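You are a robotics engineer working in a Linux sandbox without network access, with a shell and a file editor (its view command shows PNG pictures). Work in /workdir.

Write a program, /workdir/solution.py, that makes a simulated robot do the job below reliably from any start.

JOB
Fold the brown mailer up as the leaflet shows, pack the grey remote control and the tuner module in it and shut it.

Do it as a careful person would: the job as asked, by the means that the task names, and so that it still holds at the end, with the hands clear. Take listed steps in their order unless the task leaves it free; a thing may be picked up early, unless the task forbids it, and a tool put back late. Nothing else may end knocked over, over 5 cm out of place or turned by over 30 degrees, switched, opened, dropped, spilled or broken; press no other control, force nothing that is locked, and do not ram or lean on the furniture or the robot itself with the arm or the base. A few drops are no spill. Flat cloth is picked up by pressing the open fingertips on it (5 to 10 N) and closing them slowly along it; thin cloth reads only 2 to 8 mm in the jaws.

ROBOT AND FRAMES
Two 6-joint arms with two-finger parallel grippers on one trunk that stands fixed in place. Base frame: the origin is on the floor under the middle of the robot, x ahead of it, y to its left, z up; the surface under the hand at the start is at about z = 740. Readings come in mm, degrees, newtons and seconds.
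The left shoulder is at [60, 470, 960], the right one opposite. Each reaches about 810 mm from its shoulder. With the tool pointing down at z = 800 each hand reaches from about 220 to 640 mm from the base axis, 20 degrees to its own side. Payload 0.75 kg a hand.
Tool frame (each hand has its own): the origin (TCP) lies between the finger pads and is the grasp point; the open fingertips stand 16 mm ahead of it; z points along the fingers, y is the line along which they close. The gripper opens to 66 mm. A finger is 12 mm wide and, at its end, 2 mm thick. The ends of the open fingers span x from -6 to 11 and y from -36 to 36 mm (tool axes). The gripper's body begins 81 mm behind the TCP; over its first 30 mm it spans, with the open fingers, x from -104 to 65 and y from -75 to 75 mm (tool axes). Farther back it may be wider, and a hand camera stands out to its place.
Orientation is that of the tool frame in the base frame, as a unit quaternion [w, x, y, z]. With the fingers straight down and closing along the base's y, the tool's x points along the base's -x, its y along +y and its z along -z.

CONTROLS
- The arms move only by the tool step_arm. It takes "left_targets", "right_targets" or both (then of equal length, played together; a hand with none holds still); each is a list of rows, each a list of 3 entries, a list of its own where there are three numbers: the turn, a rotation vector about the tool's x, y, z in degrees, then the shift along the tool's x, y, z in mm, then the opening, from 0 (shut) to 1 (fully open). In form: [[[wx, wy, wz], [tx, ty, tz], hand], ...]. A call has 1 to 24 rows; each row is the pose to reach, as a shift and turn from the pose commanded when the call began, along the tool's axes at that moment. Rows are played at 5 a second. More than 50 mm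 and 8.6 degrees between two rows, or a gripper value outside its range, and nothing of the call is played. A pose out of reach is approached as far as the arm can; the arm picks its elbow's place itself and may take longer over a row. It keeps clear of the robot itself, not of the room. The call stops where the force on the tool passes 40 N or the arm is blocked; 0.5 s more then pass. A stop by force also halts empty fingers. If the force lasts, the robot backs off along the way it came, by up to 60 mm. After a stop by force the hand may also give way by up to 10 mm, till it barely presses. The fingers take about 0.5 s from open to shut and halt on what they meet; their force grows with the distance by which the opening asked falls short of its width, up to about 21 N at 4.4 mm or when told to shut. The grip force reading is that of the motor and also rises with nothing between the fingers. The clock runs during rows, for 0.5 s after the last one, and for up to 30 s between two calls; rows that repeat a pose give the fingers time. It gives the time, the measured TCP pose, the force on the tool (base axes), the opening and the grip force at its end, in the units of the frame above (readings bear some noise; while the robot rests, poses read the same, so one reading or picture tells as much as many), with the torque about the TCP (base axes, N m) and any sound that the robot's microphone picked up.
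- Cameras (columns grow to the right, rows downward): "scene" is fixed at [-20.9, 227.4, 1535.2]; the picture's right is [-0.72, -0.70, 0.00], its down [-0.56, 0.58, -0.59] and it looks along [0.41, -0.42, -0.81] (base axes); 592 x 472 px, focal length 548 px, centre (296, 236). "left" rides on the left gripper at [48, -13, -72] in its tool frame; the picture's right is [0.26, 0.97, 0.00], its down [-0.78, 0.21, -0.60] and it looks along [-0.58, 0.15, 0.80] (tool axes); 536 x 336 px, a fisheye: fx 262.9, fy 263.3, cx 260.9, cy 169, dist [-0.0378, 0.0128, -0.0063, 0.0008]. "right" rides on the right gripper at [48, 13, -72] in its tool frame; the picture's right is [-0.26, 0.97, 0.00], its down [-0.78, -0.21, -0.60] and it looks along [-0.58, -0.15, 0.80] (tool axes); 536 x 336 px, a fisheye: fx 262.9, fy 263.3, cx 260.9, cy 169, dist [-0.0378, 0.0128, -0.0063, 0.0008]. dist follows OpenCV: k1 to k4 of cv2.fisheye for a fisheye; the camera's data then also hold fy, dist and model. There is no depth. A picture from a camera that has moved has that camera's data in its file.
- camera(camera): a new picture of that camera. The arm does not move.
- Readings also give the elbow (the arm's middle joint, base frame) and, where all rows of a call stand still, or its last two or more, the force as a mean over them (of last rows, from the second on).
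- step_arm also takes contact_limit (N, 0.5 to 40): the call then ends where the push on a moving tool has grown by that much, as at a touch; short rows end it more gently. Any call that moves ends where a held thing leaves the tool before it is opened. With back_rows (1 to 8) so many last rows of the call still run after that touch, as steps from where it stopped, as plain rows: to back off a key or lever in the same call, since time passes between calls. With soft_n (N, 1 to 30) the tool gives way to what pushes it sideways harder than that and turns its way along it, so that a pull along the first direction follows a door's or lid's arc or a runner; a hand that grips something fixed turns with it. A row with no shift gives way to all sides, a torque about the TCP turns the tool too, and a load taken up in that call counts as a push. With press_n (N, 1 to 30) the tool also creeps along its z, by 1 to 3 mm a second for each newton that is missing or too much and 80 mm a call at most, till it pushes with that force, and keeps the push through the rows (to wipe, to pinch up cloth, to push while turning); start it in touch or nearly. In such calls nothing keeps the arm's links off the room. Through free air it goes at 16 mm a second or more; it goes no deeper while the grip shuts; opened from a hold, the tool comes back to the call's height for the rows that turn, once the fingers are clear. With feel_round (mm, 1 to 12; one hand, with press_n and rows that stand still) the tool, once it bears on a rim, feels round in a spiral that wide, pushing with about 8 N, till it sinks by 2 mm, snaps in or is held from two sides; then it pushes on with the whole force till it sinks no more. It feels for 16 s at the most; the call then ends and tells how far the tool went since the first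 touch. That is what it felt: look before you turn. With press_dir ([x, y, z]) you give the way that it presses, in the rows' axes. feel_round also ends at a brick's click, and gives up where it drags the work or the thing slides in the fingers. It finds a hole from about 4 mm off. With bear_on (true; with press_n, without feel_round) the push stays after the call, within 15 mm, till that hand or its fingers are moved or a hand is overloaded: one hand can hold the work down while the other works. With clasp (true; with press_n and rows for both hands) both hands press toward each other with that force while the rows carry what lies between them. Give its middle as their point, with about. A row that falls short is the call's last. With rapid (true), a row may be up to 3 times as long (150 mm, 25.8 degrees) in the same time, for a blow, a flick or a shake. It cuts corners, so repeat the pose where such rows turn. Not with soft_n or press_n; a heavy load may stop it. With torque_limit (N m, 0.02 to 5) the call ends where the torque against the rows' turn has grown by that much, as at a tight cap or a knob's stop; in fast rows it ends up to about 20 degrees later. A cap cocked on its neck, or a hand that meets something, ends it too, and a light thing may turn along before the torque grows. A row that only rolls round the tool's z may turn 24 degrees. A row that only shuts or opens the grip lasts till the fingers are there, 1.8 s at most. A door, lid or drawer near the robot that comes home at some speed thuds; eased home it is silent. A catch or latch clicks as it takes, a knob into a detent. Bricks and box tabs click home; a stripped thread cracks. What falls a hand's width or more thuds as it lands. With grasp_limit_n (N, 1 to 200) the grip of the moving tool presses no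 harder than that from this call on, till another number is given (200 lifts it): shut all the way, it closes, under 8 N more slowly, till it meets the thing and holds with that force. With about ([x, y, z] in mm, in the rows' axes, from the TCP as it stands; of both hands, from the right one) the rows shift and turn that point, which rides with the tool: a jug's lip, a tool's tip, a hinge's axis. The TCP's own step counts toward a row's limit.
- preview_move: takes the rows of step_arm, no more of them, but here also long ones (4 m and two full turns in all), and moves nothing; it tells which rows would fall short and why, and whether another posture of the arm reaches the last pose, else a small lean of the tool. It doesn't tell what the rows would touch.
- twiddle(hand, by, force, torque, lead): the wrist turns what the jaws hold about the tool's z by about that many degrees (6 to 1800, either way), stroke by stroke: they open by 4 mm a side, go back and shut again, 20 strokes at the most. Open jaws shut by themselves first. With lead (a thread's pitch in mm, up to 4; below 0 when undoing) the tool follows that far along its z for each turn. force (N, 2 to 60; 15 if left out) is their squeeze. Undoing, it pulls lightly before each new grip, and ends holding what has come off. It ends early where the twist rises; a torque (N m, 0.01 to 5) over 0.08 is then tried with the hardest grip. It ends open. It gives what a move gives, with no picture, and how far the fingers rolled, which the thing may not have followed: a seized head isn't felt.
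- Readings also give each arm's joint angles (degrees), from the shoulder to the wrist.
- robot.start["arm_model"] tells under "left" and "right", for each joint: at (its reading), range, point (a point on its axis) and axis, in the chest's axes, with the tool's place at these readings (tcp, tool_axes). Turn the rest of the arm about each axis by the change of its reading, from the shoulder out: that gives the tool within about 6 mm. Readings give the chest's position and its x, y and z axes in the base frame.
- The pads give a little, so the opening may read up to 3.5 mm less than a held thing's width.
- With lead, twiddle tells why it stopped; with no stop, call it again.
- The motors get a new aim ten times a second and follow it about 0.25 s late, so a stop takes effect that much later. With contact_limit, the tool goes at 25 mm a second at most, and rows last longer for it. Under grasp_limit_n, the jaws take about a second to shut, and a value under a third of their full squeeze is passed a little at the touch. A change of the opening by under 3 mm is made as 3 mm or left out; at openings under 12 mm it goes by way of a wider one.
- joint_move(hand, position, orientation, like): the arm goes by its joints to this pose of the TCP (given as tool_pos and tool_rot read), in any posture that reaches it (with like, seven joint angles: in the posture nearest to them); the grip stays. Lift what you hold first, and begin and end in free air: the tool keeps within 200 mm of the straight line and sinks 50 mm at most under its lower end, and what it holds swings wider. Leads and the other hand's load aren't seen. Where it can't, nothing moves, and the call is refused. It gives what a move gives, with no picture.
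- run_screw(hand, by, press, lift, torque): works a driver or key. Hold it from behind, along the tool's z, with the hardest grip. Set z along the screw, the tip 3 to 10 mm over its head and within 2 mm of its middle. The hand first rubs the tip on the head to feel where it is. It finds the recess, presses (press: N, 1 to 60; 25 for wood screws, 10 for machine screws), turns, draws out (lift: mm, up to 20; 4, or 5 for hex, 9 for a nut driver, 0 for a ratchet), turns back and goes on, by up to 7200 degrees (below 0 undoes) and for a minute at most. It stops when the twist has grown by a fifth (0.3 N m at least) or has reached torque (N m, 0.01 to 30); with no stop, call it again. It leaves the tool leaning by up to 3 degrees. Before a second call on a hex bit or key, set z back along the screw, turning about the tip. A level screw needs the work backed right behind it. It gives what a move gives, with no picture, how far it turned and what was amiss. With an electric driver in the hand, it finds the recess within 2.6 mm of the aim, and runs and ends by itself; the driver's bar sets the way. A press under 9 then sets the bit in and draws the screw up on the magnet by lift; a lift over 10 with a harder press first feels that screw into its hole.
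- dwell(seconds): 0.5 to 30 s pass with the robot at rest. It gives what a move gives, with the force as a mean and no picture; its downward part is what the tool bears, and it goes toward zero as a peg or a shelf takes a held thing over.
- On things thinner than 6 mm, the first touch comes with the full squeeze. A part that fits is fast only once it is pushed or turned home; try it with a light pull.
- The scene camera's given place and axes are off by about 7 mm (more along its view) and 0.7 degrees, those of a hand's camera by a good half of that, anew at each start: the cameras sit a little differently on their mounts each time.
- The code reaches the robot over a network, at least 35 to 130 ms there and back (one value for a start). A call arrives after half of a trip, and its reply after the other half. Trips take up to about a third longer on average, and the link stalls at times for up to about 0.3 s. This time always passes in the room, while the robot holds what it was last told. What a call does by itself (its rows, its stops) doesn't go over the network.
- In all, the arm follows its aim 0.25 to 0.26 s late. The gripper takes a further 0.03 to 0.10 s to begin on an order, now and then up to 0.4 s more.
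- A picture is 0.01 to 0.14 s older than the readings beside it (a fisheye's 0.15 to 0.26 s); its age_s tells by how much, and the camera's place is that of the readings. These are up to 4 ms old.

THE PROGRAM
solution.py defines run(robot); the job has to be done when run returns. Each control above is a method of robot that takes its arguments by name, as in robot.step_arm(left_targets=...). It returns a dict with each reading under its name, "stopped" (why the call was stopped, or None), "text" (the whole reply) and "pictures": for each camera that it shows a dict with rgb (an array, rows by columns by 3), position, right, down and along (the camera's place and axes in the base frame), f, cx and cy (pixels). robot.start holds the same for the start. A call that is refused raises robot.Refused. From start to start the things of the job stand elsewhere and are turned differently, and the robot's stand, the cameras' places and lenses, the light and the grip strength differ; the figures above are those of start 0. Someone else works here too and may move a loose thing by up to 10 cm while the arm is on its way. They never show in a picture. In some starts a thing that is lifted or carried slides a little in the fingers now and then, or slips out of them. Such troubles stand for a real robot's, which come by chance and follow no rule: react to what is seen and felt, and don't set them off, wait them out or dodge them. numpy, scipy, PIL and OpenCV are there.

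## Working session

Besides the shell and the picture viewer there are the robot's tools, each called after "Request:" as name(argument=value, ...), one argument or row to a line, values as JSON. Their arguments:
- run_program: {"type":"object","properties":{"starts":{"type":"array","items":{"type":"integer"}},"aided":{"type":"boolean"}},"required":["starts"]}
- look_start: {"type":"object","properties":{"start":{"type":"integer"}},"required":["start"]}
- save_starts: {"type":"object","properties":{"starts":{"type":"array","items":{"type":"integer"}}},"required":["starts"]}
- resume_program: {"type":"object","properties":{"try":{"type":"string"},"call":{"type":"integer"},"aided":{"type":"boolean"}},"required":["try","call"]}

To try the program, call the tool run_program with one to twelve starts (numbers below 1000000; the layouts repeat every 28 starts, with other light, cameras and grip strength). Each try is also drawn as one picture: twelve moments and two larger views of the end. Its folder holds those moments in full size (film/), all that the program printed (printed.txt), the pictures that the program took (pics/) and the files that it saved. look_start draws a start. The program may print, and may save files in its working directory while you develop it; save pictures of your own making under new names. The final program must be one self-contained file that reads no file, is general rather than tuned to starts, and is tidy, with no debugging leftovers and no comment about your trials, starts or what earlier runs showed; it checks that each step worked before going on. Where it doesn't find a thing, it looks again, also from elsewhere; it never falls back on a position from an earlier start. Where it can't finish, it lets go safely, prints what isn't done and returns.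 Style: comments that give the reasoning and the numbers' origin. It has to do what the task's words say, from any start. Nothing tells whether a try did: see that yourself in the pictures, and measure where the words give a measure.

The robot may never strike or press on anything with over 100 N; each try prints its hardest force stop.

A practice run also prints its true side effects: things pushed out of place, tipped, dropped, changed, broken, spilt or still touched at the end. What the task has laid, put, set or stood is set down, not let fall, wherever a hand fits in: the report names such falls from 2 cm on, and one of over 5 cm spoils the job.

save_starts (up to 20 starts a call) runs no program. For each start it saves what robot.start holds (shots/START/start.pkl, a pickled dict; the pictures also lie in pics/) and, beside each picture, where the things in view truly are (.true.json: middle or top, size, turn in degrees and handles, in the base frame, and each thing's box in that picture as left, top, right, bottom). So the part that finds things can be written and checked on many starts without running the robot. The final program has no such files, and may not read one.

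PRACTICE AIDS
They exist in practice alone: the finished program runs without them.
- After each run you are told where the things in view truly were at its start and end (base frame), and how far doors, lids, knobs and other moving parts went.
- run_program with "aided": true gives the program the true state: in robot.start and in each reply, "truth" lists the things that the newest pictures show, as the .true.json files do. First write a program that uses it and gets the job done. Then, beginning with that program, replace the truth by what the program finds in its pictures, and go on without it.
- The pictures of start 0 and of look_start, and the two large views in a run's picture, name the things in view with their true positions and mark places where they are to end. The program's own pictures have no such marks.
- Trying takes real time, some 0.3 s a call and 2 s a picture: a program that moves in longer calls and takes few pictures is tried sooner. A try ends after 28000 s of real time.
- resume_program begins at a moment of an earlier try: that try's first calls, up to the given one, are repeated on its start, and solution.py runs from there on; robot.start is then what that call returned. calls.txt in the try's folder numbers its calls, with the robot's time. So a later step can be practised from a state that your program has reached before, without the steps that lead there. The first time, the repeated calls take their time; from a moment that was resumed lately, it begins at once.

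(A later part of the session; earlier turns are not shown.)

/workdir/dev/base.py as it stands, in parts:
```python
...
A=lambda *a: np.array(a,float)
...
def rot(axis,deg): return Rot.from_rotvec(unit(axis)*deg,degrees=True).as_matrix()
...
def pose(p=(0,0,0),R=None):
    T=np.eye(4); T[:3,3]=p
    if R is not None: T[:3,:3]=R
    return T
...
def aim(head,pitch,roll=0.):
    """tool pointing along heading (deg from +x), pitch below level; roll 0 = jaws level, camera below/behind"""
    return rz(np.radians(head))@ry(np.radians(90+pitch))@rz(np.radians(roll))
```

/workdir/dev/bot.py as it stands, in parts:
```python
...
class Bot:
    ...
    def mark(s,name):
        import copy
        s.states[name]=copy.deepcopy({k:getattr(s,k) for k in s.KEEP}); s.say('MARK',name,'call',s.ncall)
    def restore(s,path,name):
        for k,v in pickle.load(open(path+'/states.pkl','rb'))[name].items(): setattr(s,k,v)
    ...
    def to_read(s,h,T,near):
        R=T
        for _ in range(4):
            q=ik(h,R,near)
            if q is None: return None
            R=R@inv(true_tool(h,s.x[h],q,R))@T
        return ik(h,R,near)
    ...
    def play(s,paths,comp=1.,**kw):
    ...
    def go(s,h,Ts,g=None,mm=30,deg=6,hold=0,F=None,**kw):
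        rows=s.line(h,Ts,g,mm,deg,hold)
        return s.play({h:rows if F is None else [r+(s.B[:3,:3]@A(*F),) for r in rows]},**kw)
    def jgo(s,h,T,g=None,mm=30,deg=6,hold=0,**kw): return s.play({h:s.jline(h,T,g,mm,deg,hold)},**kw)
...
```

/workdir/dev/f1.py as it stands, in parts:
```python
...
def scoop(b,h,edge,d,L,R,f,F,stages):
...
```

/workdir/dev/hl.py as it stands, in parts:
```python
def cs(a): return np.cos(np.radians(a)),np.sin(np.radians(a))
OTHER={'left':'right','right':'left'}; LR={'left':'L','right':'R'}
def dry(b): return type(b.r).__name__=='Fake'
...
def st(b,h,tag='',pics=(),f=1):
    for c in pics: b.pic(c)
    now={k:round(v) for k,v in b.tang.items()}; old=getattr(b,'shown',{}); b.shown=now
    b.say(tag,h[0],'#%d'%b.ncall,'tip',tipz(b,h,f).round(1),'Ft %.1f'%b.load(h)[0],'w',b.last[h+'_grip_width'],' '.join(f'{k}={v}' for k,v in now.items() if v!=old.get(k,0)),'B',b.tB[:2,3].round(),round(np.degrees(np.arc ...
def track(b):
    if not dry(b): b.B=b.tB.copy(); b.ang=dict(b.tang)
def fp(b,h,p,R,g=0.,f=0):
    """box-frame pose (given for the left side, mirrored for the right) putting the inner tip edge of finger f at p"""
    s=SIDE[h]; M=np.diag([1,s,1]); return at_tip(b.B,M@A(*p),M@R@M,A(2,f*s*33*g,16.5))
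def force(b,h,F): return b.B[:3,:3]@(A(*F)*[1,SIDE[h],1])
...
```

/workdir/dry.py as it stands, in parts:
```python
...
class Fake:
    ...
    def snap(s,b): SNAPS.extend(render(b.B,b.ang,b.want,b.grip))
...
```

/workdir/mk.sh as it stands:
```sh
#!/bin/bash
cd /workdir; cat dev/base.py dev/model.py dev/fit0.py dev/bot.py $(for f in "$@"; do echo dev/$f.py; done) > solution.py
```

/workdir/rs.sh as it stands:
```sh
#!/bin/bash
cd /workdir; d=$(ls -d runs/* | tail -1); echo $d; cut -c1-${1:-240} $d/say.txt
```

Request:
resume_program(
  try="031_start10",
  call=99,
  aided=true,
)

```text
start 10: the program ran to its end; ended at 234 s after 21 calls; force stops 1, the hardest at 40 N; side effects: mailer is still touched; mailer right inner is still touched; picture: runs/032_start10/film.png
truly, at the start (base frame, mm): brown mailer middle [372.0, -4.0, 741.0], turned -90.0 degrees; grey remote control middle [371.0, -353.0, 749.0], turned 87.0 degrees; brown mailer inside top [376.0, -3.0, 743.0], turned -90.0 degrees; tuner module middle [395.0, 300.0, 748.0], turned 51.0 degrees; brown mailer right front ear middle [287.0, -119.0, 741.0], turned to -0.0 degrees (shut 90.0, open 0.0); brown mailer right outer wall middle [372.0, -128.0, 741.0], turned to -0.0 degrees (shut 90.0, open 0.0); brown mailer right wall top middle [373.0, -161.0, 741.0], turned to 0.0 degrees (shut 90.0, open 0.0); brown mailer right inner wall middle [373.0, -195.0, 741.0], turned to 0.0 degrees (shut 90.0, open 0.0); brown mailer left front ear middle [285.0, 111.0, 741.0], turned to -0.0 degrees (shut 90.0, open 0.0); brown mailer front wall middle [285.0, -4.0, 741.0], turned to 0.0 degrees (shut 90.0, open 0.0); brown mailer left outer wall middle [371.0, 120.0, 741.0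], turned to -0.0 degrees (shut 90.0, open 0.0); brown mailer right back ear middle [458.0, -118.0, 741.0], turned to 0.0 degrees (shut 90.0, open 0.0); brown mailer left wall top middle [370.0, 154.0, 741.0], turned to 0.0 degrees (shut 90.0, open 0.0); brown mailer left inner wall middle [370.0, 188.0, 741.0], turned to 0.0 degrees (shut 90.0, open 0.0); brown mailer back wall middle [459.0, -3.0, 741.0], turned to -0.0 degrees (shut 90.0, open 0.0); brown mailer left back ear middle [456.0, 112.0, 741.0], turned to 0.0 degrees (shut 90.0, open 0.0)
truly, at the end (base frame, mm): brown mailer middle [376.0, -2.0, 741.0], turned -89.0 degrees; grey remote control middle [371.0, -353.0, 749.0], turned 87.0 degrees; brown mailer inside top [380.0, -2.0, 743.0], turned -89.0 degrees; tuner module middle [395.0, 300.0, 748.0], turned 51.0 degrees; brown mailer right inner wall middle [378.0, -91.0, 803.0], turned to 105.4 degrees (shut 90.0, open 0.0); brown mailer right front ear middle [333.0, -75.0, 774.0], turned to 134.4 degrees (shut 90.0, open 0.0); brown mailer right wall top middle [378.0, -120.0, 801.0], turned to 9.2 degrees (shut 90.0, open 0.0); brown mailer left outer wall middle [374.0, 122.0, 742.0], turned to 0.0 degrees (shut 90.0, open 0.0); brown mailer left back ear middle [460.0, 114.0, 742.0], turned to 0.2 degrees (shut 90.0, open 0.0); brown mailer right outer wall middle [378.0, -107.0, 770.0], turned to 66.9 degrees (shut 90.0, open 0.0); brown mailer back wall middle [463.0, 0.0, 742.0], turned to 0.0 degrees (shut 90.0, open 0.0); brown mailer front wall middle [314.0, -3.0, 771.0], turned to 78.6 degrees (shut 90.0, open 0.0); brown mailer left wall top middle [373.0, 156.0, 742.0], turned to -0.0 degrees (shut 90.0, open 0.0); brown mailer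 left front ear middle [309.0, 111.0, 770.0], turned to -5.7 degrees (shut 90.0, open 0.0); brown mailer right back ear middle [463.0, -92.0, 766.0], turned to 87.2 degrees (shut 90.0, open 0.0); brown mailer left inner wall middle [373.0, 189.0, 742.0], turned to -0.0 degrees (shut 90.0, open 0.0)
truly, parts that move: brown mailer right front ear turns from 90 (shut) to 0 (open) degrees: -0 at the start, -0 to 163.4 on the way, 134.4 at the end; brown mailer right outer wall turns from 90 (shut) to 0 (open) degrees: -0 at the start, -0.1 to 75.4 on the way, 66.9 at the end; brown mailer right wall top turns from 90 (shut) to 0 (open) degrees: 0 at the start, 0 to 11.4 on the way, 9.2 at the end; brown mailer right inner wall turns from 90 (shut) to 0 (open) degrees: 0 at the start, 0 to 105.4 on the way, 105.4 at the end; brown mailer left front ear turns from 90 (shut) to 0 (open) degrees: -0 at the start, -5.8 to -0 on the way, -5.7 at the end; brown mailer front wall turns from 90 (shut) to 0 (open) degrees: 0 at the start, 0 to 89.2 on the way, 78.6 at the end; brown mailer left outer wall turns from 90 (shut) to 0 (open) degrees: -0 at the start, -0 to -0 on the way, 0 at the end; brown mailer right back ear turns from 90 (shut) to 0 (open) degrees: 0 at the start, 0 to 87.3 on the way, 87.2 at the end
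```

```bash
cd /workdir; ./rs.sh 150
```

```text
runs/032_start10
under r #102 tip [ -9.3 200.7   9.8] Ft -0.1 w 0.0 fearL=-6 fearR=79 topR=1 innerR=32 front=73 bearR=87 B [376.  -2.] 1
 14 r #103 tip [-11.1 183.8  50.2] Ft -0.3 w 0.0 outerR=10 topR=5 innerR=45 B [376.  -2.] 1
 36 r #104 tip [-10.3 159.8  78.9] Ft 0.4 w 0.0 outerR=19 topR=9 innerR=59 B [376.  -2.] 1
 60 r #105 tip [-10.7 121.3  99.4] Ft 0.1 w 0.0 outerR=41 topR=10 innerR=64 B [376.  -2.] 1
 90 r #106 tip [ -9.   71.2 101.4] Ft 0.8 w 0.0 fearR=81 outerR=68 innerR=67 front=72 B [376.  -2.] 1
 153 r #108 tip [-10.   54.7  87. ] Ft 0.2 w 40.0 fearR=79 outerR=46 topR=11 innerR=99 B [376.  -2.] 1
 180 r #110 tip [-11.   31.4  87.6] Ft -1.6 w 50.1 fearR=107 outerR=58 innerR=104 B [376.  -2.] 1
 208 r #112 tip [-12.3  21.3  84.9] Ft -3.1 w 48.2 fearR=136 outerR=69 topR=10 front=78 B [376.  -2.] 1
 240 r #114 tip [-11.7  31.1  72.8] Ft -3.6 w 29.4 fearR=160 outerR=75 front=88 B [376.  -2.] 1
 261 r #116 tip [-10.6  41.7  67. ] Ft -3.6 w 17.1 fearR=163 topR=9 front=89 B [376.  -2.] 1
MARK rolled call 116
STOP stopped in row 2 (right hand): the force on the tool passed its limit 
shut r #118 tip [-8.5 48.2 65.9] Ft -0.0 w 8.1 fearR=160 front=88 B [376.  -2.] 1
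open r #120 tip [-10.1  32.7  72. ] Ft -0.3 w 32.8 fearR=134 outerR=67 innerR=105 front=79 B [376.  -2.] 1
```

```bash
cd /workdir; cat > dev/f2.py <<'E'
def dr(a): return A(*cs(a))
def side_scoop(b,h,N=9,top=42):
    track(b); scoop(b,h,(-3,221),(0,-1),60,aim(-90,82,-90),1,N,[range(1,22),range(22,top+1,1)]); track(b); b.mark('scooped')
def side_wall(b,h,X=-20,r=38):
    track(b); n=LR[h]
    def put(P,p,o,F=(0,0)):
        g=o/66; T=fp(b,h,(X,*P),aim(-90,p,90),g,1); q6=b.to_read(h,T,None)[5]
        off=max(0,192-q6%360)
        return fp(b,h,(X,*P),aim(-90,p,90-off),g,1),g,force(b,h,(0,*F))
    def rise(a):
        return put(A(93.3,1.4)+86*dr(a+13),45,np.interp(a,[25,60],[0,50]),1.5*dr(a+120))
    b.jgo(h,put((240,70),55,0.)[0],0.); b.go(h,[put((228,9),45,0.)[0]],mm=12,hold=1); b.go(h,put((185,12),45,0.)[0],mm=8); st(b,h,'under')
    for aa in (range(-2,16,2),range(16,37,2),range(38,61,2),range(63,91,3)):
        b.ang['outer'+n]=aa[0]; b.play({h:[rise(a) for a in aa]}); st(b,h,f' {aa[-1]}')
    def roll(f):
        p=np.interp(f,[145,180,210,240,270],[45,56,68,80,91]); be=max(10,f-195)
        P=A(93.3,62.5)+6.8*dr(90+be)+np.interp(f,[140,165],[26,r])*dr(f)+np.interp(f,[130,180],[3.4,1.4])*dr(f-90)
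        return put(P,p,min((95.5-P[0])/cs(p)[1],np.interp(f,[145,165],[50,66])),np.interp(f,[180,270],[2,0])*dr(f+90))
    for ff in (range(145,161,2),range(162,181,3),range(184,211,3),range(213,241,3),range(243,262,3)):
        b.ang.update({'outer'+n:90,'top'+n:(ff[3]-90)/2,'inner'+n:(ff[3]-90)/2}); b.play({h:[roll(f) for f in ff]}); st(b,h,f' {ff[-1]}',[OTHER[h]])
        if ff[-1] in(159,261): snap(b)
    b.mark('rolled')
    b.go(h,put((90,24),90,0.)[0],0.,hold=4); st(b,h,'shut',[OTHER[h]])
    b.go(h,b.want[h],.5,hold=3); st(b,h,'open',[OTHER[h]])
E
cat > dev/m.py <<'E'
def main(b):
    b.restore('/workdir/runs/031_start10','scooped'); b.ang.update(b.tang)
    if dry(b): b.ang['back']=88
    side_wall(b,'right')
E
./mk.sh hl f1 f2 m; python3 dry.py 10 31 scooped
```

```text
99 ['side_wall:448', 'main:464'] 25  margin 7
101 ['side_wall:448', 'main:464'] 7  margin 7
102 ['side_wall:448', 'main:464'] 6 rroot/innerR:3@5 margin 7
103 ['side_wall:450', 'main:464'] 9 rroot/innerR:4@0 margin 8
104 ['side_wall:450', 'main:464'] 11 rroot/innerR:1@0 margin 7
105 ['side_wall:450', 'main:464'] 12 rroot/innerR:1@6 margin 7
106 ['side_wall:450', 'main:464'] 10 rroot/innerR:-1@4 margin 7
107 ['side_wall:456', 'main:464'] 8  margin 7
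109 ['side_wall:456', 'main:464'] 7  margin 7
111 ['side_wall:456', 'main:464'] 9  margin 7
117 ['side_wall:459', 'main:464'] 5 rroot/outerR:2@0 rroot/topR:1@0 rroot/innerR:1@0 
dry ok 15 calls
```

Request:
resume_program(
  try="031_start10",
  call=99,
  aided=true,
)

```text
start 10: the program crashed; ended at 232 s after 17 calls; force stops 1, the hardest at 40 N; side effects: mailer is still touched; mailer right inner is still touched; picture: runs/033_start10/film.png
truly, at the start (base frame, mm): brown mailer middle [372.0, -4.0, 741.0], turned -90.0 degrees; grey remote control middle [371.0, -353.0, 749.0], turned 87.0 degrees; brown mailer inside top [376.0, -3.0, 743.0], turned -90.0 degrees; tuner module middle [395.0, 300.0, 748.0], turned 51.0 degrees; brown mailer right front ear middle [287.0, -119.0, 741.0], turned to -0.0 degrees (shut 90.0, open 0.0); brown mailer right outer wall middle [372.0, -128.0, 741.0], turned to -0.0 degrees (shut 90.0, open 0.0); brown mailer right wall top middle [373.0, -161.0, 741.0], turned to 0.0 degrees (shut 90.0, open 0.0); brown mailer right inner wall middle [373.0, -195.0, 741.0], turned to 0.0 degrees (shut 90.0, open 0.0); brown mailer left front ear middle [285.0, 111.0, 741.0], turned to -0.0 degrees (shut 90.0, open 0.0); brown mailer front wall middle [285.0, -4.0, 741.0], turned to 0.0 degrees (shut 90.0, open 0.0); brown mailer left outer wall middle [371.0, 120.0, 741.0], turned to -0.0 degrees (shut 90.0, open 0.0); brown mailer right back ear middle [458.0, -118.0, 741.0], turned to 0.0 degrees (shut 90.0, open 0.0); brown mailer left wall top middle [370.0, 154.0, 741.0], turned to 0.0 degrees (shut 90.0, open 0.0); brown mailer left inner wall middle [370.0, 188.0, 741.0], turned to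 0.0 degrees (shut 90.0, open 0.0); brown mailer back wall middle [459.0, -3.0, 741.0], turned to -0.0 degrees (shut 90.0, open 0.0); brown mailer left back ear middle [456.0, 112.0, 741.0], turned to 0.0 degrees (shut 90.0, open 0.0)
truly, at the end (base frame, mm): brown mailer middle [377.0, 0.0, 741.0], turned -89.0 degrees; brown mailer inside top [381.0, 0.0, 743.0], turned -89.0 degrees; tuner module middle [395.0, 300.0, 748.0], turned 51.0 degrees; brown mailer right inner wall middle [379.0, -84.0, 803.0], turned to 105.1 degrees (shut 90.0, open 0.0); brown mailer right front ear middle [332.0, -69.0, 771.0], turned to 150.7 degrees (shut 90.0, open 0.0); brown mailer right wall top middle [379.0, -114.0, 803.0], turned to 9.9 degrees (shut 90.0, open 0.0); brown mailer left outer wall middle [374.0, 124.0, 742.0], turned to 0.1 degrees (shut 90.0, open 0.0); brown mailer left back ear middle [460.0, 117.0, 742.0], turned to 0.2 degrees (shut 90.0, open 0.0); brown mailer right outer wall middle [379.0, -103.0, 771.0], turned to 71.0 degrees (shut 90.0, open 0.0); brown mailer front wall middle [318.0, -1.0, 772.0], turned to 86.1 degrees (shut 90.0, open 0.0); brown mailer back wall middle [464.0, 2.0, 742.0], turned to 0.0 degrees (shut 90.0, open 0.0); brown mailer left wall top middle [374.0, 158.0, 742.0], turned to -0.0 degrees (shut 90.0, open 0.0); brown mailer left front ear middle [314.0, 113.0, 770.0], turned to -5.7 degrees (shut 90.0, open 0.0); brown mailer left inner wall middle [373.0, 191.0, 742.0], turned to -0.0 degrees (shut 90.0, open 0.0); brown mailer left lid wing middle [548.0, 108.0, 742.0], turned to 0.1 degrees (shut 90.0, open 0.0); brown mailer lid middle [549.0, 4.0, 742.0], turned to -0.0 degrees (shut 90.0, open 0.0)
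truly, parts that move: brown mailer right front ear turns from 90 (shut) to 0 (open) degrees: -0 at the start, -0 to 165.4 on the way, 150.7 at the end; brown mailer right outer wall turns from 90 (shut) to 0 (open) degrees: -0 at the start, -0 to 72 on the way, 71 at the end; brown mailer right wall top turns from 90 (shut) to 0 (open) degrees: 0 at the start, -1.2 to 11.3 on the way, 9.9 at the end; brown mailer right inner wall turns from 90 (shut) to 0 (open) degrees: 0 at the start, 0 to 105.6 on the way, 105.1 at the end; brown mailer left front ear turns from 90 (shut) to 0 (open) degrees: -0 at the start, -5.8 to -0 on the way, -5.7 at the end; brown mailer front wall turns from 90 (shut) to 0 (open) degrees: 0 at the start, 0 to 92.4 on the way, 86.1 at the end; brown mailer left outer wall turns from 90 (shut) to 0 (open) degrees: -0 at the start, -0 to 0.1 on the way, 0.1 at the end; brown mailer right back ear turns from 90 (shut) to 0 (open) degrees: 0 at the start, 0 to 0 on the way, 0 at the end
Traceback (most recent call last):
  File "solution.py", line 326, in run
    try: main(b)
         ~~~~^^^
  File "solution.py", line 464, in main
    side_wall(b,'right')
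    ~~~~~~~~~^^^^^^^^^^^
  File "solution.py", line 456, in side_wall
    b.ang.update({'outer'+n:90,'top'+n:(ff[3]-90)/2,'inner'+n:(ff[3]-90)/2}); b.play({h:[roll(f) for f in ff]}); st(b,h,f' {ff[-1]}',[OTHER[h]])
                                                                              ~~~~~~^^^^^^^^^^^^^^^^^^^^^^^^^^^
  File "solution.py", line 227, in play
    r=s.r.step_arm(**args,**kw); s.last=r
Refused: row 1 steps farther than a row can; nothing moved
```

```bash
cd /workdir; ./rs.sh 150
```

```text
runs/033_start10
under r #103 tip [-15.1 203.    9.7] Ft 5.1 w 0.0 fearL=-6 fearR=79 topR=-1 innerR=36 front=73 bearR=87 B [377.  -1.] 1
 14 r #104 tip [-19.9 167.2  42.2] Ft 0.4 w 0.0 outerR=14 topR=7 innerR=53 B [377.   0.] 1
 36 r #105 tip [-19.4 147.4  67.4] Ft 0.5 w 15.4 outerR=24 topR=11 innerR=67 B [377.   0.] 1
 60 r #106 tip [-20.7 115.2  85.4] Ft 0.4 w 49.6 outerR=34 innerR=81 B [377.   0.] 1
 90 r #107 tip [-21.6  67.8  95.9] Ft 0.0 w 48.7 fearR=129 outerR=61 innerR=106 front=77 B [377.   0.] 1
 159 r #109 tip [-28.6  48.8  95. ] Ft -1.9 w 45.1 fearR=145 outerR=67 topR=10 front=83 B [377.   0.] 1
 180 r #111 tip [-35.3  34.2  93.4] Ft -3.7 w 48.2 fearR=161 outerR=71 innerR=105 front=90 B [377.   0.] 1
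 208 r #113 tip [-38.7  30.8  81.9] Ft -5.0 w 42.3 fearR=165 outerR=72 front=92 B [377.   0.] 1
STOP stopped in row 5 (right hand): the force on the tool passed its limit 
 240 r #115 tip [-37.6  32.7  77.3] Ft 0.0 w 36.7 fearR=152 outerR=71 front=87 B [377.   0.] 1
```

```bash
cd /workdir; cat > dev/f2.py <<'E'
def dr(a): return A(*cs(a))
O2=A(93.3,1.4)
def side_scoop(b,h,N=9,top=34):
    track(b); scoop(b,h,(-3,221),(0,-1),60,aim(-90,82,-90),1,N,[range(1,22),range(22,top+1,1)]); track(b); b.mark('scooped')
def side_raise(b,h,X=-3):
    track(b); n=LR[h]; psi=b.ang['top'+n]+b.ang['inner'+n]; e=A(67.7,0)+60*dr(psi); L=np.hypot(*e); a0=np.degrees(np.arctan2(e[1],e[0]))
    def put(P,p,F=(0,0),tilt=0): return fp(b,h,(X,*P),aim(-90,p,-90)@rot((0,1,0),tilt),.7,1),.7,force(b,h,(0,*F))
    def row(a): return put(O2+(L-np.interp(a,[0,30],[3,9]))*dr(a+a0)+np.interp(a,[0,30],[4,2])*dr(a+a0-90),np.interp(a,[20,50],[60,73]),1.2*dr(a+a0+90),np.interp(a,[35,60],[0,-25]))
    z=max(e[1]-5,0.); Y=93.3+e[0]
    b.jgo(h,put((Y+10,z+70),60)[0],.7); b.go(h,put((Y+10,z),60)[0],mm=12,hold=1); b.go(h,put((Y-3,z),60)[0],mm=4); st(b,h,'under')
    for aa in (range(2,21,1),range(22,47,2),range(48,70,3),range(72,88,3)):
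        b.ang['outer'+n]=aa[0]; b.play({h:[row(a) for a in aa]}); st(b,h,f' {aa[-1]}')
    b.ang['outer'+n]=42; b.play({h:[row(a)[:2] for a in range(80,29,-5)]}); st(b,h,'raised',[h]); b.mark('raised')
def side_roll(b,h,X=-20,r=38):
    track(b); n=LR[h]
    def put(P,p,o,F=(0,0)):
        g=o/66; T=fp(b,h,(X,*P),aim(-90,p,90),g,1); q6=b.to_read(h,T,None)[5]
        off=max(0,192-q6%360)
        return fp(b,h,(X,*P),aim(-90,p,90-off),g,1),g,force(b,h,(0,*F))
    def rise(a): return put(O2+76.5*dr(a+4),45,0,1.3*dr(a+100))
    b.go(h,b.want[h]@pose((0,0,-40)),0.); b.jgo(h,put((200,70),45,0.)[0],0.); b.go(h,rise(26)[0],mm=12); st(b,h,'under')
    for aa in (range(30,61,3),range(63,91,3)):
        b.ang['outer'+n]=aa[0]; b.play({h:[rise(a) for a in aa]}); st(b,h,f' {aa[-1]}')
    W=A([87,77,0],[83,81,14],[78,85,26],[73,88,33],[68,89,40],[64,88,45],[60,86,50])
    b.play({h:[put(w[:2],45,w[2],(-1.5,-1)) for w in W[1:]]}); st(b,h,' spread')
    def roll(f):
        p=np.interp(f,[155,180,210,240,270],[45,56,68,80,91]); be=max(10,f-195)
        P=A(93.3,62.5)+6.8*dr(90+be)+np.interp(f,[155,170],[35,r])*dr(f)+np.interp(f,[130,180],[3.4,1.4])*dr(f-90)
        return put(P,p,min((95.5-P[0])/cs(p)[1],66),np.interp(f,[180,270],[2,0])*dr(f+90))
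    for ff in (range(160,181,3),range(184,211,3),range(213,241,3),range(243,262,3)):
        b.ang.update({'outer'+n:90,'top'+n:(ff[3]-90)/2,'inner'+n:(ff[3]-90)/2}); b.play({h:[roll(f) for f in ff]}); st(b,h,f' {ff[-1]}',[OTHER[h]])
    b.mark('rolled')
    b.go(h,put((90,24),90,0.)[0],0.,hold=4); st(b,h,'shut',[OTHER[h]])
    b.go(h,b.want[h],.5,hold=3); st(b,h,'open',[OTHER[h]])
E
cat > dev/m.py <<'E'
def main(b):
    b.restore('/workdir/runs/031_start10','scooped'); b.ang.update(b.tang)
    if dry(b): b.ang['back']=88
    side_raise(b,'right'); side_roll(b,'right')
E
./mk.sh hl f1 f2 m; python3 dry.py 10 31 scooped | grep -v 'margin [78]'
```

```text
105 ['side_raise:448', 'main:474'] 6 rroot/innerR:7@5 
122 ['side_roll:469', 'main:474'] 5 rroot/outerR:2@0 rroot/topR:1@0 rroot/innerR:1@0 
dry ok 20 calls
```

Request:
resume_program(
  try="031_start10",
  call=99,
  aided=true,
)

```text
start 10: the program ran to its end; ended at 251 s after 27 calls; force stops 0; side effects: mailer is still touched; mailer right front ear is still touched; picture: runs/034_start10/film.png
truly, at the start (base frame, mm): brown mailer middle [372.0, -4.0, 741.0], turned -90.0 degrees; grey remote control middle [371.0, -353.0, 749.0], turned 87.0 degrees; brown mailer inside top [376.0, -3.0, 743.0], turned -90.0 degrees; tuner module middle [395.0, 300.0, 748.0], turned 51.0 degrees; brown mailer right front ear middle [287.0, -119.0, 741.0], turned to -0.0 degrees (shut 90.0, open 0.0); brown mailer right outer wall middle [372.0, -128.0, 741.0], turned to -0.0 degrees (shut 90.0, open 0.0); brown mailer right wall top middle [373.0, -161.0, 741.0], turned to 0.0 degrees (shut 90.0, open 0.0); brown mailer right inner wall middle [373.0, -195.0, 741.0], turned to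 0.0 degrees (shut 90.0, open 0.0); brown mailer left front ear middle [285.0, 111.0, 741.0], turned to -0.0 degrees (shut 90.0, open 0.0); brown mailer front wall middle [285.0, -4.0, 741.0], turned to 0.0 degrees (shut 90.0, open 0.0); brown mailer left outer wall middle [371.0, 120.0, 741.0], turned to -0.0 degrees (shut 90.0, open 0.0); brown mailer right back ear middle [458.0, -118.0, 741.0], turned to 0.0 degrees (shut 90.0, open 0.0); brown mailer left wall top middle [370.0, 154.0, 741.0], turned to 0.0 degrees (shut 90.0, open 0.0); brown mailer left inner wall middle [370.0, 188.0, 741.0], turned to 0.0 degrees (shut 90.0, open 0.0); brown mailer back wall middle [459.0, -3.0, 741.0], turned to -0.0 degrees (shut 90.0, open 0.0); brown mailer left back ear middle [456.0, 112.0, 741.0], turned to 0.0 degrees (shut 90.0, open 0.0)
truly, at the end (base frame, mm): brown mailer middle [376.0, -2.0, 741.0], turned -89.0 degrees; grey remote control middle [371.0, -353.0, 749.0], turned 87.0 degrees; brown mailer inside top [380.0, -2.0, 743.0], turned -89.0 degrees; tuner module middle [395.0, 300.0, 748.0], turned 51.0 degrees; brown mailer right front ear middle [330.0, -110.0, 775.0], turned to 46.9 degrees (shut 90.0, open 0.0); brown mailer right outer wall middle [378.0, -126.0, 742.0], turned to 0.0 degrees (shut 90.0, open 0.0); brown mailer left outer wall middle [374.0, 122.0, 742.0], turned to 0.0 degrees (shut 90.0, open 0.0); brown mailer left back ear middle [460.0, 114.0, 742.0], turned to 0.2 degrees (shut 90.0, open 0.0); brown mailer right wall top middle [379.0, -160.0, 742.0], turned to 0.3 degrees (shut 90.0, open 0.0); brown mailer back wall middle [463.0, 0.0, 741.0], turned to 0.0 degrees (shut 90.0, open 0.0); brown mailer right inner wall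 middle [379.0, -188.0, 758.0], turned to 31.8 degrees (shut 90.0, open 0.0); brown mailer front wall middle [310.0, -3.0, 770.0], turned to 72.2 degrees (shut 90.0, open 0.0); brown mailer left wall top middle [373.0, 156.0, 742.0], turned to -0.0 degrees (shut 90.0, open 0.0); brown mailer right back ear middle [463.0, -92.0, 766.0], turned to 87.2 degrees (shut 90.0, open 0.0); brown mailer left front ear middle [306.0, 112.0, 769.0], turned to -5.7 degrees (shut 90.0, open 0.0); brown mailer left inner wall middle [373.0, 189.0, 742.0], turned to -0.0 degrees (shut 90.0, open 0.0)
truly, parts that move: brown mailer right front ear turns from 90 (shut) to 0 (open) degrees: -0 at the start, -0 to 80.9 on the way, 46.9 at the end; brown mailer right outer wall turns from 90 (shut) to 0 (open) degrees: -0 at the start, -0 to 10 on the way, 0 at the end; brown mailer right wall top turns from 90 (shut) to 0 (open) degrees: 0 at the start, 0 to 5.6 on the way, 0.3 at the end; brown mailer right inner wall turns from 90 (shut) to 0 (open) degrees: 0 at the start, 0 to 48.3 on the way, 31.8 at the end; brown mailer left front ear turns from 90 (shut) to 0 (open) degrees: -0 at the start, -5.8 to -0 on the way, -5.7 at the end; brown mailer front wall turns from 90 (shut) to 0 (open) degrees: 0 at the start, 0 to 92.6 on the way, 72.2 at the end; brown mailer left outer wall turns from 90 (shut) to 0 (open) degrees: -0 at the start, -0 to -0 on the way, 0 at the end; brown mailer right back ear turns from 90 (shut) to 0 (open) degrees: 0 at the start, 0 to 87.2 on the way, 87.2 at the end
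```

```bash
cd /workdir; ./rs.sh 150
```

```text
runs/034_start10
under r #102 tip [ -4.9 208.5  26.4] Ft -0.2 w 45.9 fearL=-6 fearR=79 topR=1 innerR=32 front=73 bearR=87 B [376.  -2.] 1
 20 r #103 tip [ -6.6 187.   65.2] Ft 0.3 w 46.2 outerR=10 topR=6 innerR=48 B [376.  -2.] 1
 46 r #104 tip [ -7.5 145.2 100.3] Ft -0.2 w 45.9 outerR=0 topR=0 innerR=32 B [376.  -2.] 1
 69 r #105 tip [ -7.7 103.7 113.3] Ft -0.1 w 45.9  B [376.  -2.] 1
 87 r #106 tip [ -7.3  69.  110.8] Ft 0.0 w 45.9  B [376.  -2.] 1
raised r #108 tip [ -2.2 174.5  83.3] Ft 0.1 w 45.9  B [376.  -2.] 1
MARK raised call 108
under r #111 tip [-21.5 157.9  40.5] Ft -0.4 w 0.0  B [376.  -2.] 1
 60 r #112 tip [-22.1 122.3  71.7] Ft -0.1 w 0.0  B [376.  -2.] 1
 90 r #113 tip [-24.2  82.8  78.7] Ft -0.3 w 0.0  B [376.  -2.] 1
 spread r #114 tip [-13.6  57.8  93.5] Ft 1.3 w 49.3 fearR=81 front=75 B [376.  -2.] 1
 178 r #116 tip [-16.2  49.8  83.8] Ft 0.0 w 50.1 fearR=68 front=93 B [376.  -2.] 1
 208 r #118 tip [-22.9  47.9  65. ] Ft -1.7 w 40.0 fearR=69 B [376.  -2.] 1
 240 r #120 tip [-19.3  59.5  46.7] Ft -1.2 w 25.5 fearR=68 B [376.  -2.] 1
 261 r #122 tip [-20.9  80.6  26.9] Ft -0.3 w 15.4 fearR=56 front=72 B [376.  -2.] 1
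MARK rolled call 122
shut r #124 tip [-21.3  89.1  23.5] Ft -0.2 w 0.0 fearR=61 B [376.  -2.] 1
open r #126 tip [-21.4  72.4  23.4] Ft -0.2 w 33.0 fearR=47 B [376.  -2.] 1
```

```bash
cd /workdir; sed -i 's/(L-np.interp(a,\[0,30\],\[3,9\]))\*dr(a+a0)/np.interp(a,[0,20,40],[L-6,101,97])*dr(a+a0)/; s/range(72,88,3)/range(72,94,3)/' dev/f2.py; ./mk.sh hl f1 f2 m; python3 dry.py 10 31 scooped | grep -v 'margin [78]'
```

```text
104 ['side_raise:448', 'main:474'] 8 rroot/innerR:2@4 
105 ['side_raise:448', 'main:474'] 8 rroot/innerR:-1@6 
122 ['side_roll:469', 'main:474'] 5 rroot/outerR:2@0 rroot/topR:1@0 rroot/innerR:1@0 
dry ok 20 calls
```

Request:
resume_program(
  try="031_start10",
  call=99,
  aided=true,
)

```text
start 10: the program crashed; ended at 228 s after 12 calls; force stops 0; side effects: mailer is still touched; mailer right inner is still touched; picture: runs/035_start10/film.png
truly, at the start (base frame, mm): brown mailer middle [372.0, -4.0, 741.0], turned -90.0 degrees; grey remote control middle [371.0, -353.0, 749.0], turned 87.0 degrees; brown mailer inside top [376.0, -3.0, 743.0], turned -90.0 degrees; tuner module middle [395.0, 300.0, 748.0], turned 51.0 degrees; brown mailer right front ear middle [287.0, -119.0, 741.0], turned to -0.0 degrees (shut 90.0, open 0.0); brown mailer right outer wall middle [372.0, -128.0, 741.0], turned to -0.0 degrees (shut 90.0, open 0.0); brown mailer right wall top middle [373.0, -161.0, 741.0], turned to 0.0 degrees (shut 90.0, open 0.0); brown mailer right inner wall middle [373.0, -195.0, 741.0], turned to 0.0 degrees (shut 90.0, open 0.0); brown mailer left front ear middle [285.0, 111.0, 741.0], turned to -0.0 degrees (shut 90.0, open 0.0); brown mailer front wall middle [285.0, -4.0, 741.0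], turned to 0.0 degrees (shut 90.0, open 0.0); brown mailer left outer wall middle [371.0, 120.0, 741.0], turned to -0.0 degrees (shut 90.0, open 0.0); brown mailer right back ear middle [458.0, -118.0, 741.0], turned to 0.0 degrees (shut 90.0, open 0.0); brown mailer left wall top middle [370.0, 154.0, 741.0], turned to 0.0 degrees (shut 90.0, open 0.0); brown mailer left inner wall middle [370.0, 188.0, 741.0], turned to 0.0 degrees (shut 90.0, open 0.0); brown mailer back wall middle [459.0, -3.0, 741.0], turned to -0.0 degrees (shut 90.0, open 0.0); brown mailer left back ear middle [456.0, 112.0, 741.0], turned to 0.0 degrees (shut 90.0, open 0.0)
truly, at the end (base frame, mm): brown mailer middle [370.0, -18.0, 749.0], turned -83.0 degrees; grey remote control middle [371.0, -353.0, 749.0], turned 87.0 degrees; brown mailer inside top [373.0, -17.0, 751.0], turned -83.0 degrees; tuner module middle [395.0, 300.0, 748.0], turned 51.0 degrees; brown mailer right inner wall middle [381.0, -185.0, 809.0], turned to 25.8 degrees (shut 90.0, open 0.0); brown mailer left back ear middle [441.0, 106.0, 760.0], turned to 1.3 degrees (shut 90.0, open 0.0); brown mailer left outer wall middle [355.0, 106.0, 749.0], turned to 1.5 degrees (shut 90.0, open 0.0); brown mailer back wall middle [456.0, -7.0, 760.0], turned to -0.3 degrees (shut 90.0, open 0.0); brown mailer right outer wall middle [381.0, -136.0, 765.0], turned to 32.1 degrees (shut 90.0, open 0.0); brown mailer right front ear middle [335.0, -117.0, 778.0], turned to 78.6 degrees (shut 90.0, open 0.0); brown mailer left wall top middle [351.0, 139.0, 750.0], turned to -0.0 degrees (shut 90.0, open 0.0); brown mailer left front ear middle [287.0, 88.0, 767.0], turned to -4.4 degrees (shut 90.0, open 0.0); brown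 mailer front wall middle [301.0, -26.0, 769.0], turned to 72.6 degrees (shut 90.0, open 0.0); brown mailer right back ear middle [462.0, -99.0, 784.0], turned to 87.2 degrees (shut 90.0, open 0.0); brown mailer left inner wall middle [347.0, 172.0, 751.0], turned to -0.0 degrees (shut 90.0, open 0.0); brown mailer left lid wing middle [528.0, 106.0, 771.0], turned to 1.4 degrees (shut 90.0, open 0.0)
truly, parts that move: brown mailer right front ear turns from 90 (shut) to 0 (open) degrees: -0 at the start, -0 to 83.4 on the way, 78.6 at the end; brown mailer right outer wall turns from 90 (shut) to 0 (open) degrees: -0 at the start, -0 to 74.7 on the way, 32.1 at the end; brown mailer right wall top turns from 90 (shut) to 0 (open) degrees: 0 at the start, -3.2 to 11.3 on the way, -1.8 at the end; brown mailer right inner wall turns from 90 (shut) to 0 (open) degrees: 0 at the start, 0 to 70.7 on the way, 25.8 at the end; brown mailer left front ear turns from 90 (shut) to 0 (open) degrees: -0 at the start, -5.8 to -0 on the way, -4.4 at the end; brown mailer front wall turns from 90 (shut) to 0 (open) degrees: 0 at the start, 0 to 73.8 on the way, 72.6 at the end; brown mailer left outer wall turns from 90 (shut) to 0 (open) degrees: -0 at the start, -0 to 7.3 on the way, 1.5 at the end; brown mailer right back ear turns from 90 (shut) to 0 (open) degrees: 0 at the start, 0 to 87.2 on the way, 87.2 at the end
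Traceback (most recent call last):
  File "solution.py", line 326, in run
    try: main(b)
         ~~~~^^^
  File "solution.py", line 474, in main
    side_raise(b,'right'); side_roll(b,'right')
                           ~~~~~~~~~^^^^^^^^^^^
  File "solution.py", line 459, in side_roll
    b.ang['outer'+n]=aa[0]; b.play({h:[rise(a) for a in aa]}); st(b,h,f' {aa[-1]}')
                            ~~~~~~^^^^^^^^^^^^^^^^^^^^^^^^^^^
  File "solution.py", line 219, in play
    if margin(q1)<1 or abs(q1-q).max()>40: raise RuntimeError(f'{h} cannot reach {T[:3,3].round()} {q1} from {q}')
                                           ^^^^^^^^^^^^^^^^^^^^^^^^^^^^^^^^^^^^^^^^^^^^^^^^^^^^^^^^^^^^^^^^^^^^^^^
RuntimeError: right cannot reach [ 358. -170.  797.] [  27.81893594   28.00070782  121.49844988   80.8908868    41.01837987 -167.47337901] from [ 25.64484506  21.72868201 118.25511708  58.47721968  40.89685797 -64.4815196 ]
```

```bash
cd /workdir; ./rs.sh 150
```

```text
runs/035_start10
under r #102 tip [ -4.7 208.4  26.4] Ft -0.1 w 45.9 fearL=-6 fearR=79 topR=1 innerR=32 front=73 bearR=87 B [376.  -2.] 1
 20 r #103 tip [ -5.5 176.5  56.5] Ft 0.6 w 46.2 outerR=9 topR=7 innerR=55 B [376.  -2.] 1
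 46 r #104 tip [ -5.7 141.3  84.4] Ft 0.4 w 46.2 outerR=30 topR=10 innerR=64 B [376.  -2.] 1
 69 r #105 tip [ -5.6 104.4  96.5] Ft 0.5 w 46.2 outerR=49 topR=11 innerR=71 B [376.  -2.] 1
 93 r #106 tip [-5.4 64.  92.8] Ft 0.4 w 45.9 fearR=83 outerR=75 innerR=70 front=71 B [376.  -2.] 1
raised r #108 tip [ -2.8 164.6  71.1] Ft 0.2 w 45.9 fearR=79 outerR=34 topR=1 innerR=38 B [376.  -2.] 1
MARK raised call 108
STOP stopped in row 12 (right hand): the arm was blocked; the commanded pos
STOP stopped in row 6 (right hand): the arm was blocked; the commanded pose
under r #111 tip [  2.2 189.8  70.2] Ft 0.1 w 14.8 fearL=-4 outerL=2 outerR=32 topR=-2 innerR=26 front=73 bearL=1 B [370. -18.] 7
```

```bash
cd /workdir; cat > dev/f2.py <<'E'
def dr(a): return A(*cs(a))
O2=A(93.3,1.4)
def side_scoop(b,h,N=9,top=34):
    track(b); scoop(b,h,(-3,221),(0,-1),60,aim(-90,82,-90),1,N,[range(1,22),range(22,top+1,1)]); track(b); b.mark('scooped')
def side_roll(b,h,X=-18,r=38,tilt=-15):
    track(b); n=LR[h]
    def put(P,p,o,F=(0,0),f=1): return fp(b,h,(X,*P),aim(-90,p,-90)@rot((0,1,0),tilt),o/66,f),o/66,force(b,h,(0,*F))
    b.jgo(h,put((232,40),55,66)[0],1.); b.go(h,put((230,3),45,66)[0],mm=12,hold=1); b.go(h,[put(P,45,66)[0] for P in((205,4),(180,7))],mm=6); st(b,h,'under')
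    def rise(a): return put(O2+np.interp(a,[0,20,75,90],[85,78,78,80])*dr(a+5),45,66,1.3*dr(a+110))
    for aa in (range(2,31,2),range(33,61,3),range(63,91,3)):
        b.ang['outer'+n]=aa[0]; b.play({h:[rise(a) for a in aa]}); st(b,h,f' {aa[-1]}')
    b.play({h:[put(w[:2],45,w[2],(-1.5,-1.5)) for w in A([82,82,66],[77,83,66],[72,84,66],[72,84,66],[72,84,40],[72,84,20],[72,84,20])]}); st(b,h,' over')
    b.play({h:[put(w[:2],45,w[2],(-1.5,-1)) for w in A([76,81,23],[80,78,27],[84,76,31],[88,73,36],[92,69,40],[96,65,44],[96,60,46],[96,56,48])]}); st(b,h,' spread')
    def roll(f):
        p=np.interp(f,[155,180,210,240,270],[45,56,68,80,91]); be=max(10,f-195)
        P=A(93.3,62.5)+6.8*dr(90+be)+np.interp(f,[155,170],[35,r])*dr(f)+np.interp(f,[130,180],[3.4,1.4])*dr(f-90)
        return put(P,p,min((95.5-P[0])/cs(p)[1],66),np.interp(f,[180,270],[2,0])*dr(f+90),-1)
    for ff in (range(155,181,2),range(182,211,2),range(213,241,3),range(243,262,3)):
        b.ang.update({'outer'+n:90,'top'+n:(ff[3]-90)/2,'inner'+n:(ff[3]-90)/2}); b.play({h:[roll(f) for f in ff]}); st(b,h,f' {ff[-1]}',[OTHER[h]],f=-1)
    b.mark('rolled')
    b.go(h,put((90,24),90,0.)[0],0.,hold=4); st(b,h,'shut',[OTHER[h]])
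    b.go(h,b.want[h],.5,hold=3); st(b,h,'open',[OTHER[h]])
E
cat > dev/m.py <<'E'
def main(b):
    b.restore('/workdir/runs/031_start10','scooped'); b.ang.update(b.tang)
    if dry(b): b.ang['back']=87
    side_roll(b,'right')
E
./mk.sh hl f1 f2 m; python3 dry.py 10 31 scooped
```

```text
101 ['side_roll:444', 'main:462'] 10 rroot/innerR:-1@9 
102 ['side_roll:447', 'main:462'] 15 rroot/innerR:-1@0 
103 ['side_roll:447', 'main:462'] 10 rroot/innerR:-1@9 
104 ['side_roll:447', 'main:462'] 10 rroot/innerR:-1@9 
105 ['side_roll:448', 'main:462'] 7 rroot/innerR:-1@2 
106 ['side_roll:449', 'main:462'] 8 rroot/innerR:-1@2 
107 ['side_roll:455', 'main:462'] 13  margin 7
109 ['side_roll:455', 'main:462'] 15 rbody/wingR:7@14 margin 7
111 ['side_roll:455', 'main:462'] 10 rbody/lid:5@9 rbody/wingR:4@9 
113 ['side_roll:455', 'main:462'] 7 rroot/outerR:7@6 rroot/topR:7@6 rroot/innerR:8@6 rbody/lid:5@6 rbody/wingR:4@4 
115 ['side_roll:457', 'main:462'] 5 rroot/fearR:-1@0 rroot/outerR:-0@0 rroot/topR:-0@0 rroot/innerR:-1@0 rbody/lid:4@0 rbody/wingR:4@0 
117 ['side_roll:458', 'main:462'] 4 rbody/lid:4@0 rbody/wingR:4@0 
dry ok 14 calls
```

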